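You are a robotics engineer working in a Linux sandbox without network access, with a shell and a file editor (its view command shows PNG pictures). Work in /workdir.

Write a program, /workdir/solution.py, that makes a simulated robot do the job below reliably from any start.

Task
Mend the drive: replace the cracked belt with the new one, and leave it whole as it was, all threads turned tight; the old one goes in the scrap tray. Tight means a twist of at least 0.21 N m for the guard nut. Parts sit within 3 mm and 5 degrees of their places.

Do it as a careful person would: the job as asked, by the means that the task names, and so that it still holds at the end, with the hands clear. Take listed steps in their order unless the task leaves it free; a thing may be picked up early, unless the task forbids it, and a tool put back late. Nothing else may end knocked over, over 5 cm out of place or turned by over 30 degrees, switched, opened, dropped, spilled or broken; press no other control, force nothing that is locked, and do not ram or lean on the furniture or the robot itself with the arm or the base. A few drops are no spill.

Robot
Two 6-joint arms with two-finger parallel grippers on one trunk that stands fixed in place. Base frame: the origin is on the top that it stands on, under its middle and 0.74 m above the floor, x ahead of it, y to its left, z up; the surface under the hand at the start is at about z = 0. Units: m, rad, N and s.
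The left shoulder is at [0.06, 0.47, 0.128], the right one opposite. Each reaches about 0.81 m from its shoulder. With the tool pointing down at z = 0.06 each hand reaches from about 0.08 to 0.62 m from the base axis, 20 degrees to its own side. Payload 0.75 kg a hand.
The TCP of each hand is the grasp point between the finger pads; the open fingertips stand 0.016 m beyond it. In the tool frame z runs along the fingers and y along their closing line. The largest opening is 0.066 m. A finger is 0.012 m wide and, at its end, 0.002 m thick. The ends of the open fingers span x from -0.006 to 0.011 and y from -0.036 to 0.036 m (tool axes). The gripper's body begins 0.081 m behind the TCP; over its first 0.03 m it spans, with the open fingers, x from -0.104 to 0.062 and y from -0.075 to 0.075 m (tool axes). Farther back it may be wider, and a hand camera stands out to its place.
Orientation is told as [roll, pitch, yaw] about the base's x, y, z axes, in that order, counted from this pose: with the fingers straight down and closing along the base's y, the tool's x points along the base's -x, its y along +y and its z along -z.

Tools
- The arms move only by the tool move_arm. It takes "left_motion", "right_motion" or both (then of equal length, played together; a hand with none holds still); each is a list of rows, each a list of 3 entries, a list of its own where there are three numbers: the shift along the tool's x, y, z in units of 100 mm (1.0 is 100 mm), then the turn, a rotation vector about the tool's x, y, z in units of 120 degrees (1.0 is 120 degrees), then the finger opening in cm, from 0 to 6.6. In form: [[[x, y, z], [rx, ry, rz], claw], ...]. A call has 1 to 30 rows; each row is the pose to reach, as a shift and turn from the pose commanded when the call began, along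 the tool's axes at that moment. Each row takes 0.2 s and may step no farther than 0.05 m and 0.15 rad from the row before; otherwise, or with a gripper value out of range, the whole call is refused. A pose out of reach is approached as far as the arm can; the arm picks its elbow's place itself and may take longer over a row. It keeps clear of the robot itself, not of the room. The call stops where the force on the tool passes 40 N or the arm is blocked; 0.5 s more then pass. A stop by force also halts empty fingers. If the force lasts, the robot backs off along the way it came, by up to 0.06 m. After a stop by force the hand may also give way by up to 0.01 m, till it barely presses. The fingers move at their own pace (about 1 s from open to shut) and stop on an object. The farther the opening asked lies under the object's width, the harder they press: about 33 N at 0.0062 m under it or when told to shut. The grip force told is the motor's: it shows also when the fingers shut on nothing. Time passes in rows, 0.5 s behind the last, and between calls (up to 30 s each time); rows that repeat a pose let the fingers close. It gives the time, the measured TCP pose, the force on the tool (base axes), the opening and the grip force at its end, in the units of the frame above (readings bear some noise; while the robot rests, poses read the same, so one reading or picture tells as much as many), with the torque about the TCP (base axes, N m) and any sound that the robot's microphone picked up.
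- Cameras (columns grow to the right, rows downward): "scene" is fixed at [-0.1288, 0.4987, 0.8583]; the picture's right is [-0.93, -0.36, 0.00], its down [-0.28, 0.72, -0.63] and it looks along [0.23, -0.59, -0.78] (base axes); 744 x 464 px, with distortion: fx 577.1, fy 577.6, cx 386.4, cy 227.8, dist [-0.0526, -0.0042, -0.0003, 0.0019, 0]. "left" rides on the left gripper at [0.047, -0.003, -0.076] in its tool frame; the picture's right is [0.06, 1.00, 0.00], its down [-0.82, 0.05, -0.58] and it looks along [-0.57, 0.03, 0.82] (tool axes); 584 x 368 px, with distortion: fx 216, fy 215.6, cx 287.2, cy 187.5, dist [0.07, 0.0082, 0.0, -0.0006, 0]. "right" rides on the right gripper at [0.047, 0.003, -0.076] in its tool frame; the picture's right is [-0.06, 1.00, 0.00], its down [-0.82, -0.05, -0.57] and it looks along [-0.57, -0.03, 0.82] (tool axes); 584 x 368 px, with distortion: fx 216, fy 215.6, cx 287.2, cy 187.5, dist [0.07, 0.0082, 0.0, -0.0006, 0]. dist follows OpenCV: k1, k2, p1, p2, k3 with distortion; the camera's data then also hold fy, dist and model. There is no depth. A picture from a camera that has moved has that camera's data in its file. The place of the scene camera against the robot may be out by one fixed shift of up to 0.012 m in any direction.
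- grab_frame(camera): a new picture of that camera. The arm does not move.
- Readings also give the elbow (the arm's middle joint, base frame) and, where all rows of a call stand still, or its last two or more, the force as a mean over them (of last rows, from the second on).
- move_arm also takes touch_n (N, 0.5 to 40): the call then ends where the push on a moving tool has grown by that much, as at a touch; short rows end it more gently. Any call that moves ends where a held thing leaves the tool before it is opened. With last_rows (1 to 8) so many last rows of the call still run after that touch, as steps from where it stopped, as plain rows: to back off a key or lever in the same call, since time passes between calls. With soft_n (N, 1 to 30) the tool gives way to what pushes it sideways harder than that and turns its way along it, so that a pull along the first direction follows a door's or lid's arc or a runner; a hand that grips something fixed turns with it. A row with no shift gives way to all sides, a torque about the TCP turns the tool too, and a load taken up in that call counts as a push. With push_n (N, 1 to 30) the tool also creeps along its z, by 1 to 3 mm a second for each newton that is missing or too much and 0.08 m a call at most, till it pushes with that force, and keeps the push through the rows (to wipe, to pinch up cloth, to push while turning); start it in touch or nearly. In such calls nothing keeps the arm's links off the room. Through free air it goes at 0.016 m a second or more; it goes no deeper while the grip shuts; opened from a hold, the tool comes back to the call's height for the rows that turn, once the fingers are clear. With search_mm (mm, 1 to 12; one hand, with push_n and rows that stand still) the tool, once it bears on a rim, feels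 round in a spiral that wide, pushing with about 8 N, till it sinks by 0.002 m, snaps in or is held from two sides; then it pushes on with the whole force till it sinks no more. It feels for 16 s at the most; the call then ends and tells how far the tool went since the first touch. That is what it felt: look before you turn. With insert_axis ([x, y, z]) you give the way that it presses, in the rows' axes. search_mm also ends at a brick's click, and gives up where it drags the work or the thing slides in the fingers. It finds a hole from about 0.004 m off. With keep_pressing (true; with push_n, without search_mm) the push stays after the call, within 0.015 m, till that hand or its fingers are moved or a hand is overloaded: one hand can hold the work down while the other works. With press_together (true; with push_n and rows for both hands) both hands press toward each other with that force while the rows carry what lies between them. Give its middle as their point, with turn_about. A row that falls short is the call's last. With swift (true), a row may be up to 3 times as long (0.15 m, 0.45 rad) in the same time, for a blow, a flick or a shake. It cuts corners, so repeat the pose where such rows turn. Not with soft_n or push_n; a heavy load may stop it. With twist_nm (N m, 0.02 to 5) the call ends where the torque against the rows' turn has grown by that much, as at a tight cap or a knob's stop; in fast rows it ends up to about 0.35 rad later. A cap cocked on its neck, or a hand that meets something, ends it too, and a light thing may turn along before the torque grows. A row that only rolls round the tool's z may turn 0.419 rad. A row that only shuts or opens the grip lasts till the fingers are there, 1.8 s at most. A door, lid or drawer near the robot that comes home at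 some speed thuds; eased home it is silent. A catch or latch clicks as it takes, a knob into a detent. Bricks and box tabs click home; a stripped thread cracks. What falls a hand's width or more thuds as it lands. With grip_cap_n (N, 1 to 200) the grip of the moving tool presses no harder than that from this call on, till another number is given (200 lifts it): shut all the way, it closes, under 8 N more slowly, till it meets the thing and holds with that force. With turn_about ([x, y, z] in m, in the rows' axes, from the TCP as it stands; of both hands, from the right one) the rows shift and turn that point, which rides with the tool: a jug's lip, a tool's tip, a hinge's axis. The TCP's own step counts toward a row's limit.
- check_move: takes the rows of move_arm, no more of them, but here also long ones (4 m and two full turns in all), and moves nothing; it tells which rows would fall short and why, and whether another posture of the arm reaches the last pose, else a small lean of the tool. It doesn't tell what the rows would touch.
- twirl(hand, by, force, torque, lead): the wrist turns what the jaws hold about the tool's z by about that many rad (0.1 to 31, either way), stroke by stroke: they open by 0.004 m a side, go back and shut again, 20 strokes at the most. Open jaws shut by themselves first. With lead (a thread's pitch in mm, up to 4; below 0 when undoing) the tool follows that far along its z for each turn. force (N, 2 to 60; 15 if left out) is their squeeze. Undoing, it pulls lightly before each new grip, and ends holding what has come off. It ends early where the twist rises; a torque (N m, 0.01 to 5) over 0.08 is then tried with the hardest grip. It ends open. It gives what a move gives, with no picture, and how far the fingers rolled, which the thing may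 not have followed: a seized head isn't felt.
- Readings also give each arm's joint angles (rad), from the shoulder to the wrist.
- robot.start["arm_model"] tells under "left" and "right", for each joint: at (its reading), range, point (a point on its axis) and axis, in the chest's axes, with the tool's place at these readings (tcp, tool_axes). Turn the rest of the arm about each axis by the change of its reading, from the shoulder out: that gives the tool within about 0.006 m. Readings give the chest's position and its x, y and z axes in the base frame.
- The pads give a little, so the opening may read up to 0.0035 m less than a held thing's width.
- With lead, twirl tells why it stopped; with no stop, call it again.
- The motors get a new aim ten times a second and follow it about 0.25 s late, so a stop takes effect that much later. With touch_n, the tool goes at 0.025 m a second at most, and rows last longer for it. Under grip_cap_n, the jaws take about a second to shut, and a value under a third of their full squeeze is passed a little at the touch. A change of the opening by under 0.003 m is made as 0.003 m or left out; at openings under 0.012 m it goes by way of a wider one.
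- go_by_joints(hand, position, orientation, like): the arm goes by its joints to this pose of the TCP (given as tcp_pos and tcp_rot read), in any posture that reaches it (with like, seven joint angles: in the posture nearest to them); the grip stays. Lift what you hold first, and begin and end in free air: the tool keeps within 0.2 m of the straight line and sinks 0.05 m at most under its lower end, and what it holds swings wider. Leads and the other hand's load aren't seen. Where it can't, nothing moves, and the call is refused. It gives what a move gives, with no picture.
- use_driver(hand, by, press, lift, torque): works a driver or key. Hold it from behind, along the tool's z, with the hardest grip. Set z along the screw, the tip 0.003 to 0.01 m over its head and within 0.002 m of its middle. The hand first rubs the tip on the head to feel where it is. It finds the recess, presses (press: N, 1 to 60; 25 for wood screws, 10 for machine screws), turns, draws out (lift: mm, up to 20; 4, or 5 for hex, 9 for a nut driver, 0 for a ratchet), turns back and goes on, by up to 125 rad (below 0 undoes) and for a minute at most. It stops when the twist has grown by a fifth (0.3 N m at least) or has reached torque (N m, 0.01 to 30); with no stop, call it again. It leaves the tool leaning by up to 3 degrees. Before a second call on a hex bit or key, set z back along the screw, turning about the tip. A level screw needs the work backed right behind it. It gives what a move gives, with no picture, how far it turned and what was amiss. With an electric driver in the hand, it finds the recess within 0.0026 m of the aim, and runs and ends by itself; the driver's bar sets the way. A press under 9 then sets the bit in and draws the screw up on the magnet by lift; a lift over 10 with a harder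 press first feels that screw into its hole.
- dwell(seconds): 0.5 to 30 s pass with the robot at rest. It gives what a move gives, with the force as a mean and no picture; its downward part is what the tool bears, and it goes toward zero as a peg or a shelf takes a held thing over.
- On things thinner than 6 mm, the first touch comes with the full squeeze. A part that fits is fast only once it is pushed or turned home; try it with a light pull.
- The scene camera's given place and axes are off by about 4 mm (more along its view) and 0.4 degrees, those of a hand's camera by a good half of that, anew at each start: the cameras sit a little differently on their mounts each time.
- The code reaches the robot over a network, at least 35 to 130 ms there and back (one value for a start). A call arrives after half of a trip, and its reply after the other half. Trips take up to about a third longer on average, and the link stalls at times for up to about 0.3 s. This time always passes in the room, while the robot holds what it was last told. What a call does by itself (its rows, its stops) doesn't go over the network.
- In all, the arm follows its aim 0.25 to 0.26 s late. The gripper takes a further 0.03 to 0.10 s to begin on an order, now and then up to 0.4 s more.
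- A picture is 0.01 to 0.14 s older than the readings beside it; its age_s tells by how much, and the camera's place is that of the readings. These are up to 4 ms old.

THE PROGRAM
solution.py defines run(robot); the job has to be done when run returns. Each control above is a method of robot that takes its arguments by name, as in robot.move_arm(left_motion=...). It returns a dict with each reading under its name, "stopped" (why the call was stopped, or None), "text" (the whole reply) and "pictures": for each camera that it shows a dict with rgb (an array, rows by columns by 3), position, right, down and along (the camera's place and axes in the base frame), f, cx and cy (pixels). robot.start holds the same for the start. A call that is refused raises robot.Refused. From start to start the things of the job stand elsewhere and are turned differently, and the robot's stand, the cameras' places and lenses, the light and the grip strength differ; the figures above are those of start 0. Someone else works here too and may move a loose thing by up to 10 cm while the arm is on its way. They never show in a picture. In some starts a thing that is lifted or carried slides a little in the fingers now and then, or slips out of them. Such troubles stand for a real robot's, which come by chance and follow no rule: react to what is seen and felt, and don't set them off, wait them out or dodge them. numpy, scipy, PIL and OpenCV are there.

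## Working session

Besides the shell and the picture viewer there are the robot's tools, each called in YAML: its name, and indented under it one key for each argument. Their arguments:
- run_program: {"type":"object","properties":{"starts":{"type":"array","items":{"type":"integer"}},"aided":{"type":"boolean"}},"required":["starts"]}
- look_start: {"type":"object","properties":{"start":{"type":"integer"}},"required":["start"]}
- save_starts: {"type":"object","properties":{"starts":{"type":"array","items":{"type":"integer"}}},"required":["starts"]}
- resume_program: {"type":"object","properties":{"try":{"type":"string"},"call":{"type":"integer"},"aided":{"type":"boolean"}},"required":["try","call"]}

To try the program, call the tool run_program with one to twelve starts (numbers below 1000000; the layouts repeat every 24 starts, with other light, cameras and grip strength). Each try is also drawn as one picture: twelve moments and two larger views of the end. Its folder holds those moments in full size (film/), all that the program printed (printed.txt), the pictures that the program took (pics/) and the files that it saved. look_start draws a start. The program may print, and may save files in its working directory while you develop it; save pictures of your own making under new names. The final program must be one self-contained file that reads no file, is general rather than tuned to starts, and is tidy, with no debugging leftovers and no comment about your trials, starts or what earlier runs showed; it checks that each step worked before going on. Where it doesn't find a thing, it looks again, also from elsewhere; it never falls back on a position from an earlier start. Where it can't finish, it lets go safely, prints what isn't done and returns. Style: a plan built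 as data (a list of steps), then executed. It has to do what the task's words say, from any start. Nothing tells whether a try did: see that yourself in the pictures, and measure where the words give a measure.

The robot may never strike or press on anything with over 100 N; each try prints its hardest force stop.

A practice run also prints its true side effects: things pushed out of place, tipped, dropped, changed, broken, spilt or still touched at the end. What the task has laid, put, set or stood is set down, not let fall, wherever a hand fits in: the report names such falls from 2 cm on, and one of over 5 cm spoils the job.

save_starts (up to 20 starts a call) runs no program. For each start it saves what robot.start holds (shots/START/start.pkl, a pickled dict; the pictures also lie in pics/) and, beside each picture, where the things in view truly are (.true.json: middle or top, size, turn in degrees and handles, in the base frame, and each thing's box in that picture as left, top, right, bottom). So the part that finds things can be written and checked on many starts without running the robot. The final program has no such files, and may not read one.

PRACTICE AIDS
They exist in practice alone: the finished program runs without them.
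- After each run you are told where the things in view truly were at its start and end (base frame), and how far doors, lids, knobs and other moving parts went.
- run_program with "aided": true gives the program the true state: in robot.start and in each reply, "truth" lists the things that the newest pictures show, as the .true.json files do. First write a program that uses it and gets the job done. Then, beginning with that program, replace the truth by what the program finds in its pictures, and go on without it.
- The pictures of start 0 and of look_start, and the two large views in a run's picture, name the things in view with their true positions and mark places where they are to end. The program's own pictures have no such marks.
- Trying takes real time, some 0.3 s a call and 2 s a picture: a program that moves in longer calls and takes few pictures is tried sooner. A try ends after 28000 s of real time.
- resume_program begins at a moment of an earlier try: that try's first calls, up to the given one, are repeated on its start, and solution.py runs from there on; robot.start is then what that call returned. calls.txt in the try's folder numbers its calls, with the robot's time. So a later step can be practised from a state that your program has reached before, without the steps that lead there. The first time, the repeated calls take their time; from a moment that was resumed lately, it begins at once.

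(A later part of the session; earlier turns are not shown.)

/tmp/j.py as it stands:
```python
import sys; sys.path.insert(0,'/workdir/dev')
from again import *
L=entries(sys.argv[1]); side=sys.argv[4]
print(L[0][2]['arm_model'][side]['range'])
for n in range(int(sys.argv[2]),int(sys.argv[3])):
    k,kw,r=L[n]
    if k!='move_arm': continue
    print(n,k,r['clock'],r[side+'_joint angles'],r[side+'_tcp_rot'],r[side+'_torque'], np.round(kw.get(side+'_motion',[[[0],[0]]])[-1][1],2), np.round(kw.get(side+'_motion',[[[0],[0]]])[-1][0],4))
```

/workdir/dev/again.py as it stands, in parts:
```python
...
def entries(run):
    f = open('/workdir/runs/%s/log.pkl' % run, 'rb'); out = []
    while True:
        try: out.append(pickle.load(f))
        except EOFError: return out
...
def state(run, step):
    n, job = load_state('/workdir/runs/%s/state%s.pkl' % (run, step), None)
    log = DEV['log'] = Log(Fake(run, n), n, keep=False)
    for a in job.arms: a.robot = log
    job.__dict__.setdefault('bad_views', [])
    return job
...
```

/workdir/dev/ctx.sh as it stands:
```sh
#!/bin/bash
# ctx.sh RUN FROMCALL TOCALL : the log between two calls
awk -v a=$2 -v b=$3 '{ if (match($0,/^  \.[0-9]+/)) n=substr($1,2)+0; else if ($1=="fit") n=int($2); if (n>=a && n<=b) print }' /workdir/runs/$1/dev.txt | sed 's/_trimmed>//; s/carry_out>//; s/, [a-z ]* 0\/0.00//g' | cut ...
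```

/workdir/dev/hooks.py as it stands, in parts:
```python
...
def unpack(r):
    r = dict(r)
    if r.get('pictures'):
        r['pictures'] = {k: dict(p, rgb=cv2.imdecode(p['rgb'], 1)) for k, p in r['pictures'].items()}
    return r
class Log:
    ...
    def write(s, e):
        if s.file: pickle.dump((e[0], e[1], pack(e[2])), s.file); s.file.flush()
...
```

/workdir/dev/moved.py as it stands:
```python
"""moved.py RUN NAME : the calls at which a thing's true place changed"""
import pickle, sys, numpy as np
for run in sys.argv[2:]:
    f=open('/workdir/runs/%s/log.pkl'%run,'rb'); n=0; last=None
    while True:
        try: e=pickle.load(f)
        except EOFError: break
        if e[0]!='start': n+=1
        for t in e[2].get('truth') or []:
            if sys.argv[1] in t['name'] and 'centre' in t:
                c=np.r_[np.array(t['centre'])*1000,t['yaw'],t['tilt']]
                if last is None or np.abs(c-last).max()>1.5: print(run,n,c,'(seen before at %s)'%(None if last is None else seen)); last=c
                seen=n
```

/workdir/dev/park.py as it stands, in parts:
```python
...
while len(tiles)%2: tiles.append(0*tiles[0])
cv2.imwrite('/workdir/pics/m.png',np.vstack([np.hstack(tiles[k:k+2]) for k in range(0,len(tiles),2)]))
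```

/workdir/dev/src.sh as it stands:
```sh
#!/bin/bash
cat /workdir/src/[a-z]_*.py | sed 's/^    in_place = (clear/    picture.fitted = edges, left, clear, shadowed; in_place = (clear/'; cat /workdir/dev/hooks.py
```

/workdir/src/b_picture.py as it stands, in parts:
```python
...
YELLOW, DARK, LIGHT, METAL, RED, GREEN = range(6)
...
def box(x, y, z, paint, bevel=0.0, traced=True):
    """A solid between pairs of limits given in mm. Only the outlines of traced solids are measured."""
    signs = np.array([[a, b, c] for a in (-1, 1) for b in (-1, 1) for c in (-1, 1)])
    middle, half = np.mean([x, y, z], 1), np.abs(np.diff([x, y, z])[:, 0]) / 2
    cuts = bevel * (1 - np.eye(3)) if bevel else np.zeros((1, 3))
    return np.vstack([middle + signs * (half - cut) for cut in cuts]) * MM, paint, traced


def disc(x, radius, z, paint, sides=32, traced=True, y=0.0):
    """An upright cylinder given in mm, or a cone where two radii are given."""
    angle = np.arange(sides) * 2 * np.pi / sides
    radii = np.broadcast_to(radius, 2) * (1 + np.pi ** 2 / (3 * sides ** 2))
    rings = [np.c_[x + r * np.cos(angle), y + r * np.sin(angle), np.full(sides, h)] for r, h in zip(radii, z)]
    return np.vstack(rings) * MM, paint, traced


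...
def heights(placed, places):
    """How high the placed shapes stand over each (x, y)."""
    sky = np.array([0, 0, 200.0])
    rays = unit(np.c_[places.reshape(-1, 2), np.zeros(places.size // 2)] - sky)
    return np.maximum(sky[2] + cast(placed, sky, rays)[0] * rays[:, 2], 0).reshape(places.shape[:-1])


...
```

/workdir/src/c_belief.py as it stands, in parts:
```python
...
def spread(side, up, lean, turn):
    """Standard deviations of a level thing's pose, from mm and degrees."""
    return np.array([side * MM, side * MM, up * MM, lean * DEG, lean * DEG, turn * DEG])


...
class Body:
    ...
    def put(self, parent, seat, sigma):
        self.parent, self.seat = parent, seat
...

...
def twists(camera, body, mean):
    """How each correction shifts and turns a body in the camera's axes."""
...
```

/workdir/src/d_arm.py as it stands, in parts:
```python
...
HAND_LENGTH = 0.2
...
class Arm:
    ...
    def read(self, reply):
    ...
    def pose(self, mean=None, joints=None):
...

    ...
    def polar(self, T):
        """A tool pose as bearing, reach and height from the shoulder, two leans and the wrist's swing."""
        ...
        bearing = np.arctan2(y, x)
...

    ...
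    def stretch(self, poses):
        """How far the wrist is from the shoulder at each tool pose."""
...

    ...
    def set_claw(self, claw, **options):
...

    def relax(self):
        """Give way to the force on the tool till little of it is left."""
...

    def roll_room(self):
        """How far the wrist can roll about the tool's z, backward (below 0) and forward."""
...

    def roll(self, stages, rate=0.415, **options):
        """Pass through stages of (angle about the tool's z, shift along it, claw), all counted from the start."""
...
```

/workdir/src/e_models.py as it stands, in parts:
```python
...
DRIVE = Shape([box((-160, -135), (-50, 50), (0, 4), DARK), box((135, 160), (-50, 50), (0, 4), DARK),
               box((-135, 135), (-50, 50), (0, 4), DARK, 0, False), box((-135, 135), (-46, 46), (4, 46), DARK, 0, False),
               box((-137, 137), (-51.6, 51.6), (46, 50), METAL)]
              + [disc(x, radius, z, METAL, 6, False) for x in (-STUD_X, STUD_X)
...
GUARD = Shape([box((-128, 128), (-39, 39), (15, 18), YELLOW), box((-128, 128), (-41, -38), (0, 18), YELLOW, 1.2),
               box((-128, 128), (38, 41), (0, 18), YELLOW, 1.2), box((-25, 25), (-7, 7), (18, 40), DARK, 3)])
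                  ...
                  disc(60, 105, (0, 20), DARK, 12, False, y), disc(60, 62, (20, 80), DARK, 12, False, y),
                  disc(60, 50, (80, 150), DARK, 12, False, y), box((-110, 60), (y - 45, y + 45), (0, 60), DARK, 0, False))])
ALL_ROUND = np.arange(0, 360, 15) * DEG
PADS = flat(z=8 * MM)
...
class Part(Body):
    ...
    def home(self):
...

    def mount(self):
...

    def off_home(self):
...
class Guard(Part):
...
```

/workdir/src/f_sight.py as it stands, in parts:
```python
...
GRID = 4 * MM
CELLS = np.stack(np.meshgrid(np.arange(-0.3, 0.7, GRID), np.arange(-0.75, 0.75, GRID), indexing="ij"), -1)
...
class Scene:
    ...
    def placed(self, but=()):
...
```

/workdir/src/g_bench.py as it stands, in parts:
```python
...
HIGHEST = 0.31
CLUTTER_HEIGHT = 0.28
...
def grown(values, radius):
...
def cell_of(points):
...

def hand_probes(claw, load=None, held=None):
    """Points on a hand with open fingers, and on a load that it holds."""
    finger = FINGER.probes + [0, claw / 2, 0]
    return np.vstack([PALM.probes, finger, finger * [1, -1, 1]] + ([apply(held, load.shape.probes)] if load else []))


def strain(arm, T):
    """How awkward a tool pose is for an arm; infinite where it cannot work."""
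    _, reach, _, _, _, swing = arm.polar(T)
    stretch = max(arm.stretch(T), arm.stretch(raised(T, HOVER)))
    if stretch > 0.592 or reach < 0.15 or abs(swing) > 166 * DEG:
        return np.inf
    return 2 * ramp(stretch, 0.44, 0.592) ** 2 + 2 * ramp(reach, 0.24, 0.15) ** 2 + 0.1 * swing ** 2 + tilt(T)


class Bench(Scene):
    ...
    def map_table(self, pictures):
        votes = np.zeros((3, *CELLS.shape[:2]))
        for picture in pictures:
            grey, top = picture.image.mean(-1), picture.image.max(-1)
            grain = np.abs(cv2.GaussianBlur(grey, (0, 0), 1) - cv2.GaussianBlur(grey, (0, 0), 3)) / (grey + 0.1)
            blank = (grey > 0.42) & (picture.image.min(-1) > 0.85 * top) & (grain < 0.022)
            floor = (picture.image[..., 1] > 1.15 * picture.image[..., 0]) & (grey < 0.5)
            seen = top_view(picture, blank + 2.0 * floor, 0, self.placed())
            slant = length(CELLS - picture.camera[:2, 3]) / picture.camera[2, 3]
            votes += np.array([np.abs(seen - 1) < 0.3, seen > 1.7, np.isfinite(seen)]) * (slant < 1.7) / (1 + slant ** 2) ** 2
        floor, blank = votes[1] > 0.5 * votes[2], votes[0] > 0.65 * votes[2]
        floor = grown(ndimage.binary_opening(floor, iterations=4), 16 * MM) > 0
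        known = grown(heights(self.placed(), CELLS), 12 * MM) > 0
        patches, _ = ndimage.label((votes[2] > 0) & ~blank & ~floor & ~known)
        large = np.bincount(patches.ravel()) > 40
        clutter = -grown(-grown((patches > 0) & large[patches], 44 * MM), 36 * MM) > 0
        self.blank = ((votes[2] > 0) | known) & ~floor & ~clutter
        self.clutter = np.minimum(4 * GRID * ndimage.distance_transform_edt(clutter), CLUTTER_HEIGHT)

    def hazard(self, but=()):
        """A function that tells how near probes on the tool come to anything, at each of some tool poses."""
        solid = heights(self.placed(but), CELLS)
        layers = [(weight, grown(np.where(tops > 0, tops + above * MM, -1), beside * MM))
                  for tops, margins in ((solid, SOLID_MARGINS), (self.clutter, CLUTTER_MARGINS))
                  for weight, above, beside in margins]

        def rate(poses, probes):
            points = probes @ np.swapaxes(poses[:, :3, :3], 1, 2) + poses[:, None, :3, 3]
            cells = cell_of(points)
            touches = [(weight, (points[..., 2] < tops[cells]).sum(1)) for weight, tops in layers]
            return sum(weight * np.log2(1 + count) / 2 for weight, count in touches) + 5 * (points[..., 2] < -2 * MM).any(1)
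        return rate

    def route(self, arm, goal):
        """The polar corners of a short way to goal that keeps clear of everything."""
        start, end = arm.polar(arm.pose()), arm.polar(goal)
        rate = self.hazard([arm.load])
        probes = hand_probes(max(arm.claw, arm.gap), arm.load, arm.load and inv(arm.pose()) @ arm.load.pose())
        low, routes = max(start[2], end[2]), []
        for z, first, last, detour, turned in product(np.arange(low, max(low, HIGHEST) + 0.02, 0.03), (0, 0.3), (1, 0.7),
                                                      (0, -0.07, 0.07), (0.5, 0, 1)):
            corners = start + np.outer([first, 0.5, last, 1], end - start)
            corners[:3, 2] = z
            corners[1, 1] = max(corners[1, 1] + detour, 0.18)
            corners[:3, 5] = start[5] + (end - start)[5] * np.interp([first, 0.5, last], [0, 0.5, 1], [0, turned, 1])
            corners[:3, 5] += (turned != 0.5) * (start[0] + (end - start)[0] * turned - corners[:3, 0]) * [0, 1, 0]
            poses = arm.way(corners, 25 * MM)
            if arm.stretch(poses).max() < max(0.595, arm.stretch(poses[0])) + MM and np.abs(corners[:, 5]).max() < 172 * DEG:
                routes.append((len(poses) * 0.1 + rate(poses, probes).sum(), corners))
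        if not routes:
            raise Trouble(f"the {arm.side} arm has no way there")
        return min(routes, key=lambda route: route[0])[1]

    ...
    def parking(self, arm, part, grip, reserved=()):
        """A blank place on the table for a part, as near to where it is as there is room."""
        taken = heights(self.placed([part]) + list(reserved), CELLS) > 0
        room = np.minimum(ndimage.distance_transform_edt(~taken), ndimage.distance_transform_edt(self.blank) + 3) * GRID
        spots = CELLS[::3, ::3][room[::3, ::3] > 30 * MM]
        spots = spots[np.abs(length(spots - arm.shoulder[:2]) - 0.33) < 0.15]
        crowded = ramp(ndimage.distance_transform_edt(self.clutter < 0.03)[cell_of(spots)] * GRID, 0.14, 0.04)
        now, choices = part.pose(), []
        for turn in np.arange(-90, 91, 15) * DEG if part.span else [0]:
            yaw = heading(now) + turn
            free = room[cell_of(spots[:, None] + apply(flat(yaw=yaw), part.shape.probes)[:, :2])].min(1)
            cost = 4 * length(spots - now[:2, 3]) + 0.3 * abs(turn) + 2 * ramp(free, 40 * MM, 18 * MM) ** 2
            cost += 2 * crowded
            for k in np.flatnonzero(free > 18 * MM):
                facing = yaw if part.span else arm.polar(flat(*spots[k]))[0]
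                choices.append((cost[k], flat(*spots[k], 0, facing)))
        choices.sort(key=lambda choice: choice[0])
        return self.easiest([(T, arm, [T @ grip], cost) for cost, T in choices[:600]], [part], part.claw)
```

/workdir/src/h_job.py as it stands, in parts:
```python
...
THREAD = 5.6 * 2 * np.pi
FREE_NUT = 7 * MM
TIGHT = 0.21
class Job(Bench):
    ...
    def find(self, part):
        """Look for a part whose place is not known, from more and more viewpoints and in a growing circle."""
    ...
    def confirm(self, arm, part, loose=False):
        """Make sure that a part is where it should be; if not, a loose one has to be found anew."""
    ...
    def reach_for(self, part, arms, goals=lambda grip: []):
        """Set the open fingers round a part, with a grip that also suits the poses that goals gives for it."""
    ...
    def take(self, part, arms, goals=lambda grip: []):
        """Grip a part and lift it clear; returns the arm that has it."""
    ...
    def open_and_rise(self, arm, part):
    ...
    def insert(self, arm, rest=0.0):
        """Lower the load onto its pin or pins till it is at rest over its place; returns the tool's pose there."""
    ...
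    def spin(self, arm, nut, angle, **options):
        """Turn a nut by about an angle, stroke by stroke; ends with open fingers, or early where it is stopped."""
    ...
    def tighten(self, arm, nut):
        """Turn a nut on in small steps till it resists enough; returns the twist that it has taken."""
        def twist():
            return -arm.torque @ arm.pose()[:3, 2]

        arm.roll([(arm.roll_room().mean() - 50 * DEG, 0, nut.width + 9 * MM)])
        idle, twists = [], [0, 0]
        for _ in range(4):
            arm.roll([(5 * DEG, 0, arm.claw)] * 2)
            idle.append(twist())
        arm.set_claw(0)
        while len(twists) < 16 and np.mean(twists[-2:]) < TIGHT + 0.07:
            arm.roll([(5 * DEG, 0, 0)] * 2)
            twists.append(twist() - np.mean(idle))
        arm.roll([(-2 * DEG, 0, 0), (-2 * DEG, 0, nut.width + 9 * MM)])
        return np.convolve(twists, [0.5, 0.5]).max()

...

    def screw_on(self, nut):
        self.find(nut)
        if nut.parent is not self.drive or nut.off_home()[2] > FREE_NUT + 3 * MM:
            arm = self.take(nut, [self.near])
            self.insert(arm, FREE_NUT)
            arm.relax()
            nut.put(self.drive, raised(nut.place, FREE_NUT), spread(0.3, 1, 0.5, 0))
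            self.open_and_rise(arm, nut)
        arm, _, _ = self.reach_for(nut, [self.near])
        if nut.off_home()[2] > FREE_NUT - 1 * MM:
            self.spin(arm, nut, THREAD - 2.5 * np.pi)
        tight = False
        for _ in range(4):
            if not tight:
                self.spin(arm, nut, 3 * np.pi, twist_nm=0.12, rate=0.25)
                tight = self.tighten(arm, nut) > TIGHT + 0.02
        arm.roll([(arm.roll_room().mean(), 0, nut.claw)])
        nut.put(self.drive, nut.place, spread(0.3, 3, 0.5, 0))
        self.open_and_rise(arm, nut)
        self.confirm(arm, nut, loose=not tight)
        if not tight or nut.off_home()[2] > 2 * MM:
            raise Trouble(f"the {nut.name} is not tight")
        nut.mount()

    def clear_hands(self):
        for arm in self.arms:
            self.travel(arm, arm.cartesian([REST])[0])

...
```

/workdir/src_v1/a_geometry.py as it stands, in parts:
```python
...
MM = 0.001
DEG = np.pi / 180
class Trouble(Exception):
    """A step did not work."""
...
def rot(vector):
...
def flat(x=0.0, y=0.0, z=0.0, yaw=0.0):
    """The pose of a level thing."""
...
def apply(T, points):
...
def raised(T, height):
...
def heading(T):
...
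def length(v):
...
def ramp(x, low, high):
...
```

```bash
cd /workdir && grep -h "^  .210 " runs/022_start10/dev.txt | cut -c90-500; python3 /tmp/j.py 022_start10 210 211 right | cut -c1-200; python3 /tmp/j.py 022_start10 243 244 right | cut -c1-200; grep -c "out of reach" runs/02[12]_*/dev.txt | grep -v ":0"; grep -h -o "!! .*" runs/022_*/dev.txt | sed 's/[0-9.]\+/N/g' | cut -c1-120 | sort | uniq -c | sort -rn | head -20
```

```text
ap 20.1 !! right hand out of reach, approached as far as the arm can: row 2 (row 2: the arm would meet the robot's body; short by 0.003 m and 0.0 rad)
[[-3.05433, 3.05433], [-1.81514, 1.22173], [0.0, 0.0], [0.03491, 3.10669], [-3.05433, 3.05433], [-1.8326, 2.19911], [-3.05433, 3.05433]]
210 move_arm 450.5 [1.59, -0.581, 0.0, 2.806, -0.044, 0.627, 0.243] [0.037, -0.29, 1.374] [-0.16, 0.0, -0.03] [0. 0. 0.] [ 0.0558 -0.021   0.1968]
[[-3.05433, 3.05433], [-1.81514, 1.22173], [0.0, 0.0], [0.03491, 3.10669], [-3.05433, 3.05433], [-1.8326, 2.19911], [-3.05433, 3.05433]]
243 move_arm 482.4 [1.815, -0.382, 0.0, 2.735, -0.021, 0.621, 0.279] [0.033, -0.167, 1.548] [-0.13, -0.01, -0.02] [ 0. -0.  0.] [ 0.0327 -0.0118  0.2015]
runs/022_start10/dev.txt:21
     24 !! stopped in row N (left hand): the torque grew by the amount asked; the commanded pose is now the measured one
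     24 !! heard: snap
     24 !! heard: pop
     21 !! right hand out of reach, approached as far as the arm can: row N (row N: the arm would meet the robot's body; short b
     20 !! stopped in row N (right hand): the torque grew by the amount asked; the commanded pose is now the measured one
      5 !! TROUBLE screw the second nut tight the second nut is not tight
      2 !! TROUBLE press on the large flange the large flange is not where it was
      1 !! stopped in row N (right hand): the arm was blocked (hand on something outside); the commanded pose is now the measure
      1 !! stopped in row N (left hand): the held thing left the tool; the commanded pose is now the measured one
      1 !! TROUBLE screw the first nut tight the first nut is not tight
      1 !! TROUBLE put on the guard the guard has left the fingers
      1 !! TROUBLE press on the small flange the small flange is not where it was
      1 !! TROUBLE fit the new belt the fingers did not get hold of the new belt
```

```bash
cd /workdir && dev/ctx.sh 022_start18 353 375 175 | grep -v "    fit"; python3 dev/moved.py "belt guard" 022_start18 | sed -n 1,12p
```

```text
    look 0.97 arm [-0.1  0.2 -0.4 -0.1  0.  -0. ] small flange err[ 0.7  2.6 -0.1] 0.0 tilt 0/1.1 off[ 0.1  0.1 -0.1 -0.1  1.1 -0.1]
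   cpu 7.8
== 11 put on the guard (call 353, 677 s)
  .354 682s reach_for>travel l rows 9 [ -5.6 194.6  75. ] F [-0.8, -5.2, -0.4] Tz 0.03 gap 35.5 
    look 0.93 arm [-0.8 -0.7 -1.3  0.1 -0.4 -0.1] guard err[-0.6  2.6 -0. ] 0.1 tilt 0/0.0
  .356 684s take>reach_for l rows 3 [ -5.  193.4  63.7] F [-0.6, -0.8, 3.3] Tz -0.04 gap 35.5 
  .357 686s take>reach_for l rows 6 [ -5.  191.5  41.6] F [0.8, -0.4, 3.4] Tz -0.02 gap 35.5 
  .358 687s trim l rows 2 [ -5.7 192.9  39.6] F [-1.4, -1.1, 2.1] Tz 0.01 gap 35.5 
    trim True [ 0.9 -0.9  1.8 -0.6 -0.2  0. ] -> [ 0.1  0.5 -0.2 -0.2 -0.  -0.1]
    look 0.91 arm [-0.3  0.4 -0.9  0.1  0.2 -0.1] guard err[-0.7  2.6 -0. ] 0.1 tilt 0/0.0
  .360 688s pick_up>set_claw l rows 1 [ -5.6 193.1  39.4] F [-0.4, 1.0, 7.1] Tz -0.03 gap 13.7 
  .361 691s take>pick_up l rows 11 [ -5.1 193.8  77.3] F [0.5, -0.2, -0.7] Tz 0.01 gap 0.0 !! stopped in row 10 (left hand): the held thing left the tool; the commanded pose i
!! TROUBLE put on the guard the guard has left the fingers
== recover (call 361)
  .362 692s recover>set_claw l rows 1 [ -6.2 194.1  77.6] F [0.4, 0.3, -0.8] Tz -0.02 gap 19.9 
  .363 695s _recovered>recover l rows 9 [ -4.9 195.  105. ] F [-0.4, 0.0, -3.6] Tz -0.01 gap 19.9 
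  .364 696s recover>set_claw r rows 1 [ 298.  -473.7  307.7] F [0.2, -0.3, 0.8] Tz -0.01 gap 30.2 
== 11 put on the guard (call 364, 696 s)
  .365 700s sweep>travel l rows 10 [ 14.8 252.3 299.3] F [-0.9, -4.0, 3.0] Tz 0.02 gap 19.9 
    look 1.00 arm [-0.   0.3  0.2  0.2  0.   0.2] guard err[-0.6  2.1  0. ] 0.5 tilt 0/0.0
  .367 706s reach_for>travel l rows 10 [ -5.6 192.   75.9] F [0.3, -0.4, 2.4] Tz -0.02 gap 36.0 
    look 0.92 arm [ 0.1 -0.7 -1.3  0.1  0.  -0.1] guard err[-1.2  1.9  0. ] 0.4 tilt 0/0.0
  .369 708s take>reach_for l rows 3 [ -4.8 193.3  62.5] F [-0.7, -0.8, 2.8] Tz 0.0 gap 36.0 
  .370 710s take>reach_for l rows 6 [ -3.5 194.6  41.2] F [-0.9, 0.9, 2.7] Tz 0.01 gap 36.0 
    trim True [ 0.5  0.7  1.4 -0.2 -0.1 -0.3] -> [ 0.5  0.7  1.4 -0.2 -0.1 -0.3]
    look 0.91 arm [-0.3 -0.2 -0.8  0.   0.1 -0.1] guard err[-1.3  2.   0. ] 0.4 tilt 0/0.0
  .372 712s pick_up>set_claw l rows 1 [ -3.6 194.9  40.3] F [-0.1, 0.2, 9.6] Tz 0.03 gap 13.7 
  .373 714s take>pick_up l rows 11 [ -3.3 195.8  77.8] F [-0.1, -0.6, -7.1] Tz -0.02 gap 13.7 
    look 0.87 arm [-0.9  0.3  0.5  0.6 -0.   0.1] guard err[-1.3  2.7  1.8] 0.6 tilt 1/1.6
== 11t taken (call 374)
  .375 720s insert>travel l rows 13 [115.9  98.6 172. ] F [-0.3, -1.0, 0.0] Tz 0.04 gap 13.7 
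022_start18 0 [120. 100. 110. -90.   0.] (seen before at None)
022_start18 150 [119. 101. 147. -90.   1.] (seen before at 149)
022_start18 152 [  3. 195.  56. -90.   1.] (seen before at 151)
022_start18 154 [  3. 195.  29. -90.   1.] (seen before at 153)
022_start18 155 [  2. 197.  24. -90.   0.] (seen before at 154)
022_start18 156 [  1. 195.  21. -90.   0.] (seen before at 155)
022_start18 361 [  4. 197.  20. -90.   0.] (seen before at 360)
022_start18 373 [  4. 198.  57. -90.   1.] (seen before at 372)
022_start18 375 [121. 100. 152. -90.   1.] (seen before at 374)
022_start18 377 [120. 101. 129. -90.   0.] (seen before at 376)
022_start18 378 [120. 101. 127. -90.   0.] (seen before at 377)
022_start18 380 [119. 100. 129. -90.   0.] (seen before at 379)
```

```bash
cd /workdir && cat > /tmp/pk.py <<'E'
import sys; sys.path.insert(0,'/workdir/dev')
from again import *
for run in sys.argv[1:]:
    job=state(run,'01t'); arm=job.near; part=job.guard
    facing=min(Guard.grips,key=lambda g: strain(arm,part.pose()@g))
    def easiest(choices,but,claw,load=None):
        rate=job.hazard(but); probes=hand_probes(claw); rows=[]
        for T,a,poses,extra in choices:
            s=sum(strain(a,P) for P in poses)
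            if np.isfinite(s): rows.append((extra+s+rate(np.array(poses),probes).sum(),extra,s,rate(np.array(poses),probes).sum(),*T[:2,3],heading(T)/DEG))
        rows=np.array(sorted(rows)); print(run,len(choices), 'drive',job.drive.pose()[:2,3].round(3)); print(rows[:2].round(3)); b=rows[rows[:,4]<0.06]; print(b[:2].round(3))
    job.easiest=easiest
    job.parking(arm,part,facing)
    print('blank x range at y=.2', CELLS[:,0,0][job.blank[:,cell_of(np.array([0,.2]))[1]]][:1], [CELLS[:,0,0][job.blank[:,cell_of(np.array([0,y]))[1]]][0].round(3) for y in (.08,.12,.16,.24,.28,.32)])
E
python3 /tmp/pk.py 022_start3 022_start15 022_start1 022_start18 022_start8 022_start9 022_start10
```

```text
022_start3 600 drive [0.115 0.1  ]
[[  2.122   1.975   0.148   0.      0.3     0.51  119.821]
 [  2.123   1.978   0.146   0.      0.312   0.51  119.821]]
[[ 2.421  2.258  0.005  0.158  0.     0.198 89.821]]
blank x range at y=.2 [-0.068] [np.float64(-0.072), np.float64(-0.068), np.float64(-0.068), np.float64(-0.068), np.float64(-0.076), np.float64(-0.056)]
022_start15 600 drive [0.12  0.102]
[[  2.573   2.432   0.141   0.      0.36    0.594 134.339]
 [  2.586   2.448   0.138   0.      0.372   0.594 134.339]]
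[[ 2.601  2.233  0.003  0.366  0.012  0.198 89.339]
 [ 2.627  2.266  0.003  0.358  0.012  0.21  89.339]]
blank x range at y=.2 [-0.06] [np.float64(-0.064), np.float64(-0.06), np.float64(-0.06), np.float64(-0.06), np.float64(-0.064), np.float64(-0.056)]
022_start1 600 drive [0.128 0.105]
[[ 1.612  1.607  0.005  0.     0.     0.198 90.694]
 [ 1.642  1.636  0.006  0.     0.     0.21  90.694]]
[[ 1.612  1.607  0.005  0.     0.     0.198 90.694]
 [ 1.642  1.636  0.006  0.     0.     0.21  90.694]]
blank x range at y=.2 [-0.056] [np.float64(-0.06), np.float64(-0.056), np.float64(-0.056), np.float64(-0.056), np.float64(-0.068), np.float64(-0.06)]
022_start18 600 drive [0.119 0.102]
[[ 1.215  1.21   0.005  0.     0.     0.198 90.443]
 [ 1.5    1.444  0.006  0.05   0.     0.21  90.443]]
[[ 1.215  1.21   0.005  0.     0.     0.198 90.443]
 [ 1.5    1.444  0.006  0.05   0.     0.21  90.443]]
blank x range at y=.2 [-0.064] [np.float64(-0.068), np.float64(-0.064), np.float64(-0.064), np.float64(-0.064), np.float64(-0.068), np.float64(-0.06)]
022_start8 600 drive [0.118 0.102]
[[ 1.32   1.235  0.005  0.079  0.     0.21  89.814]
 [ 1.337  1.203  0.005  0.129  0.     0.198 89.814]]
[[ 1.32   1.235  0.005  0.079  0.     0.21  89.814]
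 [ 1.337  1.203  0.005  0.129  0.     0.198 89.814]]
blank x range at y=.2 [-0.064] [np.float64(-0.068), np.float64(-0.064), np.float64(-0.064), np.float64(-0.064), np.float64(-0.068), np.float64(-0.068)]
022_start9 600 drive [0.123 0.104]
[[  1.781   1.634   0.146   0.      0.3     0.45  105.926]
 [  1.789   1.613   0.176   0.      0.288   0.45  105.926]]
[]
blank x range at y=.2 [-0.06] [np.float64(-0.06), np.float64(-0.06), np.float64(-0.06), np.float64(-0.06), np.float64(-0.076), np.float64(-0.064)]
022_start10 600 drive [0.117 0.103]
[[ 0.985  0.927  0.058  0.     0.252  0.27  90.387]
 [ 0.996  0.929  0.067  0.     0.264  0.282 90.387]]
[[ 1.303  1.198  0.005  0.1    0.     0.198 90.387]
 [ 1.351  1.229  0.005  0.116  0.     0.21  90.387]]
blank x range at y=.2 [-0.064] [np.float64(-0.068), np.float64(-0.064), np.float64(-0.068), np.float64(-0.068), np.float64(-0.068), np.float64(-0.064)]
```

```bash
cd /workdir && cp -r src src_v2 && python3 - <<'E'
import re
p='src/g_bench.py'; s=open(p).read()
s=s.replace('''def hand_probes(''','''def leaning_board(cells):
    """The heights of an unknown thing over some cells, were it a board that faces the robot and leans back."""
    def front(axes, depth):
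        local = cells @ axes
        return local[local[:, 0] < local[:, 0].min() + depth]

    axes = max((rot([0, 0, yaw])[:2, :2] for yaw in np.arange(-40, 41, 2) * DEG), key=lambda R: len(front(R, 0.04)))
    (near, right), (_, left) = front(axes, 0.1).min(0), front(axes, 0.1).max(0)
    depth, across = np.moveaxis(CELLS @ axes, -1, 0)
    inside = (right < across) & (across < left) & (depth < (cells @ axes)[:, 0].max())
    return inside * np.clip(2.5 * (depth - near), 0, left - right)


def hand_probes(''')
old=s[s.index("            votes += np.array("):s.index("    def hazard(")]
new='''            weight = (slant < 1.7) / (1 + slant ** 2) ** 2
            votes += weight * np.array([np.abs(seen - 1) < 0.3, seen > 1.7, np.isfinite(seen)])
        floor, blank = votes[1] > 0.5 * votes[2], votes[0] > 0.65 * votes[2]
        floor = grown(ndimage.binary_opening(floor, iterations=4), 16 * MM) > 0
        known = grown(heights(self.placed(), CELLS), 12 * MM) > 0
        patches, _ = ndimage.label((votes[2] > 0) & ~blank & ~floor & ~known)
        large = np.bincount(patches.ravel()) > 40
        patches, count = ndimage.label(-grown(-grown((patches > 0) & large[patches], 44 * MM), 36 * MM) > 0)
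        mounds = 4 * GRID * ndimage.distance_transform_edt(patches)
        boards = [leaning_board(CELLS[patches == k + 1]) for k in range(count)]
        self.clutter = np.minimum(np.max([mounds, *boards], 0), CLUTTER_HEIGHT)
        self.blank = ((votes[2] > 0) | known) & ~floor & (self.clutter == 0)

'''
s=s.replace(old,new)
s=s.replace('''    _, reach, _, _, _, swing = arm.polar(T)
''','''    _, reach, _, _, _, swing = arm.polar(T @ flat(z=-HAND_LENGTH))
''')
s=s.replace('''            return sum(weight * np.log2(1 + count) / 2 for weight, count in touches) + 5 * (points[..., 2] < -2 * MM).any(1)
''','''            underground = (points[..., 2] < -2 * MM).any(1)
            return sum(weight * np.log2(1 + count) / 2 for weight, count in touches) + 5 * underground
''')
s=s.replace('''        for z, first, last, detour, turned in product(np.arange(low, max(low, HIGHEST) + 0.02, 0.03), (0, 0.3), (1, 0.7),
                                                      (0, -0.07, 0.07), (0.5, 0, 1)):
''','''        levels = np.arange(low, max(low, HIGHEST) + 0.02, 0.03)
        for z, first, last, detour, turned in product(levels, (0, 0.3), (1, 0.7), (0, -0.07, 0.07, -0.15), (0.5, 0, 1)):
''')
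s=s.replace('''            if arm.stretch(poses).max() < max(0.595, arm.stretch(poses[0])) + MM and np.abs(corners[:, 5]).max() < 172 * DEG:
''','''            stretch = arm.stretch(poses)
            if stretch.max() < max(0.595, stretch[0]) + MM and np.abs(corners[:, 5]).max() < 172 * DEG:
''')
old=s[s.index("        spots = CELLS[::3"):s.index("            for k in np.flatnonzero")]
new='''        spots = CELLS[::2, ::2][room[::2, ::2] > 30 * MM]
        spots = spots[np.abs(length(spots - arm.shoulder[:2]) - 0.33) < 0.15]
        crowded = ramp(ndimage.distance_transform_edt(self.clutter < 0.08) * GRID, 0.14, 0.03)
        now, choices = part.pose(), []
        for turn in np.arange(-90, 91, 15) * DEG if part.span else [0]:
            yaw = heading(now) + turn
            covered = cell_of(spots[:, None] + apply(flat(yaw=yaw), part.shape.probes)[:, :2])
            free = room[covered].min(1)
            cost = 4 * length(spots - now[:2, 3]) + 0.3 * abs(turn) + 2 * crowded[covered].max(1)
            cost += 1.5 * ramp(free, 40 * MM, 18 * MM) ** 2
'''
s=s.replace(old,new)
open(p,'w').write(s)

p='src/e_models.py'; s=open(p).read()
s=s.replace('''               box((-135, 135), (-50, 50), (0, 4), DARK, 0, False), box((-135, 135), (-46, 46), (4, 46), DARK, 0, False),
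               box((-137, 137), (-51.6, 51.6), (46, 50), METAL)]''','''               box((-135, 135), (-50, 50), (0, 4), DARK, 0, False),
               box((-135, 135), (-46, 46), (4, 46), DARK, 0, False), box((-137, 137), (-51.6, 51.6), (46, 50), METAL)]''')
s=s.replace('''                  disc(60, 50, (80, 150), DARK, 12, False, y), box((-110, 60), (y - 45, y + 45), (0, 60), DARK, 0, False))])''','''                  disc(60, 50, (80, 150), DARK, 12, False, y),
                  box((-110, 60), (y - 45, y + 45), (0, 60), DARK, 0, False))])''')
open(p,'w').write(s)

p='src/h_job.py'; s=open(p).read()
s=s.replace('''        while len(twists) < 16 and np.mean(twists[-2:]) < TIGHT + 0.07:
''','''        while len(twists) < 16 and 0.1 * (len(twists) > 5) - 1e-9 < max(twists[-2:]) and np.mean(twists[-2:]) < TIGHT + 0.07:
''')
open(p,'w').write(s)
E
grep -n "def tighten" -A 20 src/h_job.py
```

```text
326:    def tighten(self, arm, nut):
327-        """Turn a nut on in small steps till it resists enough; returns the twist that it has taken."""
328-        def twist():
329-            return -arm.torque @ arm.pose()[:3, 2]
330-
331-        arm.roll([(arm.roll_room().mean() - 50 * DEG, 0, nut.width + 9 * MM)])
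332-        idle, twists = [], [0, 0]
333-        for _ in range(4):
334-            arm.roll([(5 * DEG, 0, arm.claw)] * 2)
335-            idle.append(twist())
336-        arm.set_claw(0)
337-        while len(twists) < 16 and 0.1 * (len(twists) > 5) - 1e-9 < max(twists[-2:]) and np.mean(twists[-2:]) < TIGHT + 0.07:
338-            arm.roll([(5 * DEG, 0, 0)] * 2)
339-            twists.append(twist() - np.mean(idle))
340-        arm.roll([(-2 * DEG, 0, 0), (-2 * DEG, 0, nut.width + 9 * MM)])
341-        return np.convolve(twists, [0.5, 0.5]).max()
342-
343-    # ---- the steps
344-
345-    def survey(self):
346-        """Find the drive, the tray and the new belt, learn both arms' errors from them, and map the table."""
```

```bash
cd /workdir && python3 - <<'E'
p='src/h_job.py'; s=open(p).read()
old=s[s.index("    def tighten(self"):s.index("    # ---- the steps")]
new='''    def tighten(self, arm, nut):
        """Turn a nut on in small steps till it takes well over the twist asked for; False if it runs freely."""
        def twist():
            arm.roll([(5 * DEG, 0, arm.claw)] * 2)
            return -arm.torque @ arm.pose()[:3, 2]

        arm.roll([(arm.roll_room().mean() - 50 * DEG, 0, nut.width + 9 * MM)])
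        idle, before = np.mean([twist() for _ in range(4)]), 0
        arm.set_claw(0)
        for count in range(14):
            now = twist() - idle
            tight = (before + now) / 2 > TIGHT + 0.07
            if tight or count > 2 and max(before, now) < 0.08:
                break
            before = now
        arm.roll([(-2 * DEG, 0, 0), (-2 * DEG, 0, nut.width + 9 * MM)])
        return tight

'''
s=s.replace(old,new)
old=s[s.index("    def screw_on(self"):s.index("    def clear_hands")]
new='''    def screw_on(self, nut):
        self.find(nut)
        off_thread = nut.parent is not self.drive or nut.off_home()[2] > FREE_NUT + 3 * MM
        if off_thread:
            arm = self.take(nut, [self.near])
            self.insert(arm, FREE_NUT)
            arm.relax()
            nut.put(self.drive, raised(nut.place, FREE_NUT), spread(0.3, 1, 0.5, 0))
            self.open_and_rise(arm, nut)
        arm, grip, _ = self.reach_for(nut, [self.near])
        if off_thread:
            self.spin(arm, nut, THREAD - 2.5 * np.pi, twist_nm=0.3)
        for _ in range(10):
            self.spin(arm, nut, 3 * np.pi, twist_nm=0.14, rate=0.25)
            tight = self.tighten(arm, nut)
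            if tight or arm.pose()[2, 3] < (nut.home() @ grip)[2, 3] - 3 * MM:
                break
        arm.roll([(arm.roll_room().mean(), 0, nut.claw)])
        nut.put(self.drive, nut.place, spread(0.3, 3, 0.5, 0))
        self.open_and_rise(arm, nut)
        self.confirm(arm, nut, loose=not tight)
        if not tight or nut.off_home()[2] > 0.6 * FREE_NUT:
            raise Trouble(f"the {nut.name} is not tight")
        nut.mount()

'''
s=s.replace(old,new)
open(p,'w').write(s)
E
awk 'length>120{print FILENAME": "FNR}' src/*.py
cat > /tmp/bd.py <<'E'
import sys; sys.path.insert(0,'/workdir/dev')
from again import *
import time
tiles=[]
for run in sys.argv[1:]:
    job=state(run,'01t'); arm=job.near
    patches,count=ndimage.label(job.clutter>0)
    t0=time.time()
    job.clutter=np.minimum(np.max([job.clutter]+[leaning_board(CELLS[patches==k+1]) for k in range(count)],0),CLUTTER_HEIGHT); job.blank&=job.clutter==0
    t1=time.time()
    # park everything in turn, from its home
    nut=job.nuts[0]; arm.load=None; nut.mount()
    job.wheels.put(job.drive,state(run,'07').wheels.seat,np.zeros(6))
    for part in (*job.nuts,job.guard,*job.flanges):
        res=[]
        facing=min(Guard.grips,key=lambda g: strain(arm,job.guard.pose()@g))
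        if job.guard.parent is job.drive and part is not job.guard: res=[(GUARD,job.parking(arm,job.guard,facing))]
        part.put(None,job.parking(arm,part,facing if part is job.guard else part.grips[0],res),np.zeros(6))
    print(run,'%.1f %.1f'%(t1-t0,time.time()-t1))
    solid=heights(job.placed(),CELLS)
    im=np.zeros(CELLS.shape[:2]+(3,),np.uint8); im[job.blank>0]=(230,230,230)
    im[job.clutter>0]=np.c_[job.clutter[job.clutter>0]/0.28*200+50,0*job.clutter[job.clutter>0],0*job.clutter[job.clutter>0]]
    im[solid>0]=np.c_[0*solid[solid>0],np.clip(80+solid[solid>0]*1200,0,255),0*solid[solid>0]]
    im=im[::-1,::-1].copy()
    P=lambda x,y:(int((0.75-y)/GRID),int((0.7-x)/GRID))
    for t in unpack(entries(run)[0][2])['truth']:
        if t['name']=='leaflet':
            a=np.radians(t['yaw']);R=np.array([[np.cos(a),-np.sin(a)],[np.sin(a),np.cos(a)]])
            c=np.array([[1,1],[1,-1],[-1,-1],[-1,1]])*t['size'][:2]/2@R.T+t['centre'][:2]
            cv2.polylines(im,[np.array([P(*p) for p in c])],True,(0,0,255),1)
    cv2.putText(im,run,(5,240),0,.5,(0,255,255),1); tiles.append(im)
while len(tiles)%4: tiles.append(0*tiles[0])
cv2.imwrite('/workdir/pics/m.png',np.vstack([np.hstack(tiles[k:k+4]) for k in range(0,len(tiles),4)]))
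E
python3 /tmp/bd.py $(cd runs; ls -d 022_*)
```

```text
022_start1 0.1 13.5
022_start10 0.0 20.1
022_start14 0.0 14.4
022_start15 0.1 15.1
022_start16 0.0 11.3
022_start17 0.1 10.2
022_start18 0.1 13.0
022_start2 0.0 13.2
022_start3 0.0 13.1
022_start7 0.0 9.4
022_start8 0.1 14.9
022_start9 0.1 14.6
```

View /workdir/pics/m.png

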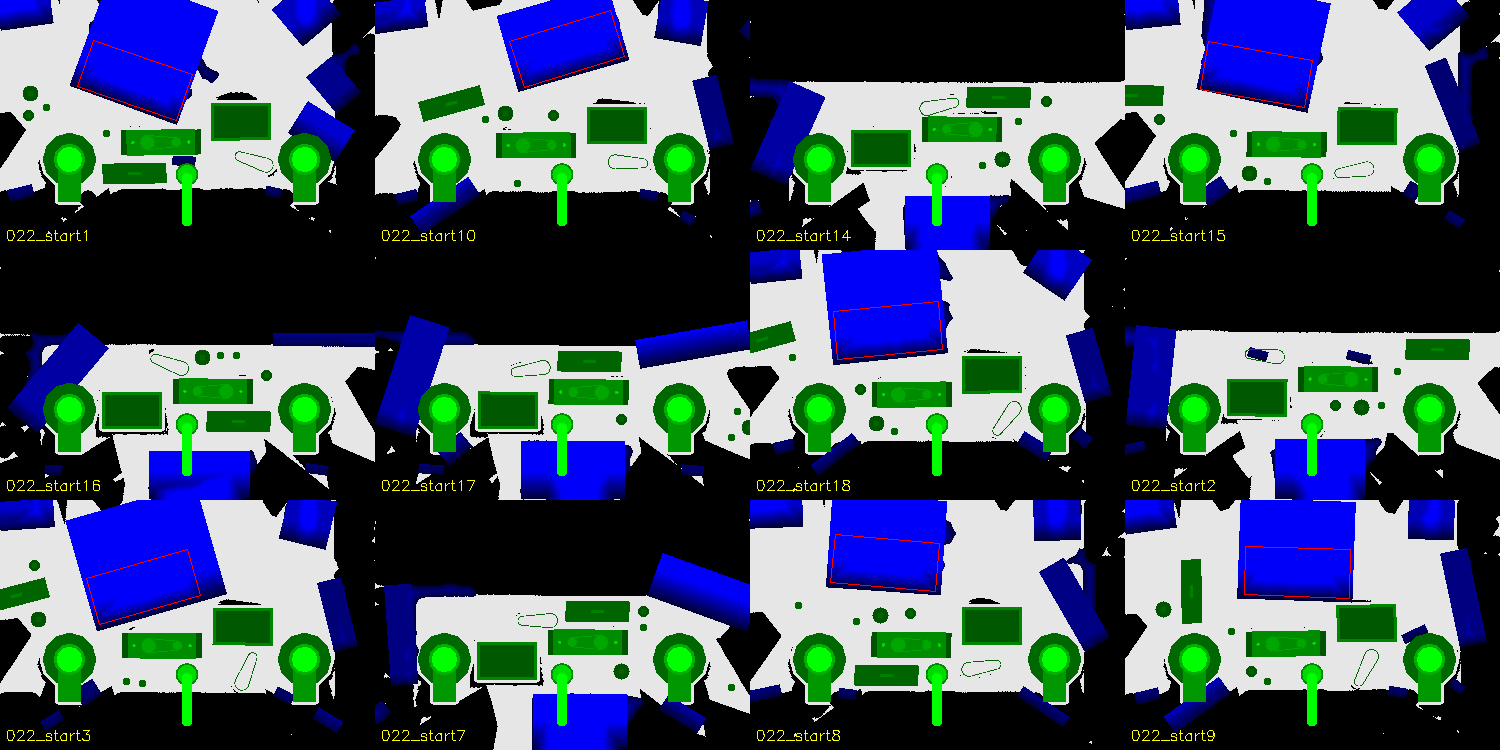

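```bash
cd /workdir && python3 - <<'E'
p='src/g_bench.py'; s=open(p).read()
s=s.replace('''        patches, count = ndimage.label(-grown(''','''        patches, _ = ndimage.label(-grown(''')
s=s.replace('''[leaning_board(CELLS[patches == k + 1]) for k in range(count)]''','''[leaning_board(CELLS[patches == k]) for k in np.unique(patches[mounds > CLUTTER_HEIGHT])]''')
s=s.replace('''    return inside * np.clip(2.5 * (depth - near), 0, left - right)''','''    return inside * np.maximum(2.5 * (depth - near), 0)''')
s=s.replace('''        now, choices = part.pose(), []
''','''        now, choices = part.pose(), []
        journey = 4 * length(spots - now[:2, 3]) + crowded[cell_of((spots + now[:2, 3]) / 2)]
''')
s=s.replace('''            cost = 4 * length(spots - now[:2, 3]) + 0.3 * abs(turn) + 2 * crowded[covered].max(1)
            cost += 1.5 * ramp(free, 40 * MM, 18 * MM) ** 2
''','''            cost = journey + 0.3 * abs(turn) + 2 * crowded[covered].max(1) + 1.5 * ramp(free, 40 * MM, 18 * MM) ** 2
''')
open(p,'w').write(s)
p='/tmp/bd.py'; s=open(p).read()
s=s.replace("[leaning_board(CELLS[patches==k+1]) for k in range(count)]","[leaning_board(CELLS[patches==k]) for k in np.unique(patches[job.clutter>=CLUTTER_HEIGHT])]")
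open(p,'w').write(s)
E
python3 /tmp/bd.py $(cd runs; ls -d 022_*) >/dev/null
```

```text
(no output)
```

View /workdir/pics/m.png

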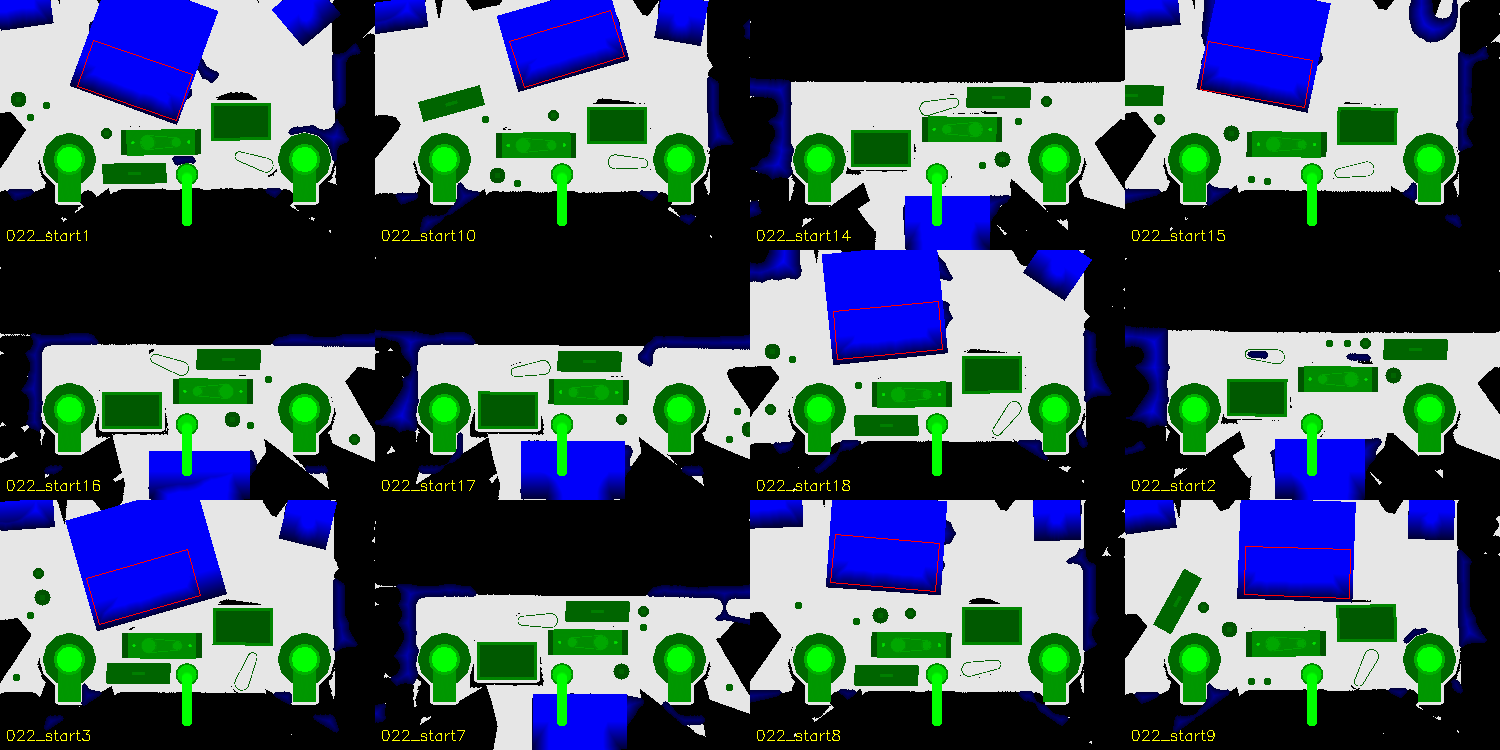

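```bash
cd /workdir && python3 - <<'E'
p='src/g_bench.py'; s=open(p).read()
s=s.replace('''        journey = 4 * length(spots - now[:2, 3]) + crowded[cell_of((spots + now[:2, 3]) / 2)]
''','''        bearings = np.arctan2(*(spots - arm.shoulder[:2]).T[::-1])
        journey = 3 * length(spots - now[:2, 3]) + 0.8 * np.abs(bearings - arm.polar(now)[0])
''')
s=s.replace('''                facing = yaw if part.span else arm.polar(flat(*spots[k]))[0]
                choices.append((cost[k], flat(*spots[k], 0, facing)))
''','''                choices.append((cost[k], flat(*spots[k], 0, yaw if part.span else bearings[k])))
''')
s=s.replace('''        self.blank = ((votes[2] > 0) | known) & ~floor & (self.clutter == 0)
''','''        self.blank = np.pad((((votes[2] > 0) | known) & ~floor & (self.clutter == 0))[1:-1, 1:-1], 1)
''')
open(p,'w').write(s)
p='/tmp/bd.py'; s=open(p).read()
s=s.replace("job.blank&=job.clutter==0","job.blank&=job.clutter==0; job.blank=np.pad(job.blank[1:-1,1:-1],1)")
open(p,'w').write(s)
E
python3 /tmp/bd.py $(cd runs; ls -d 022_*) >/dev/null
```

```text
(no output)
```

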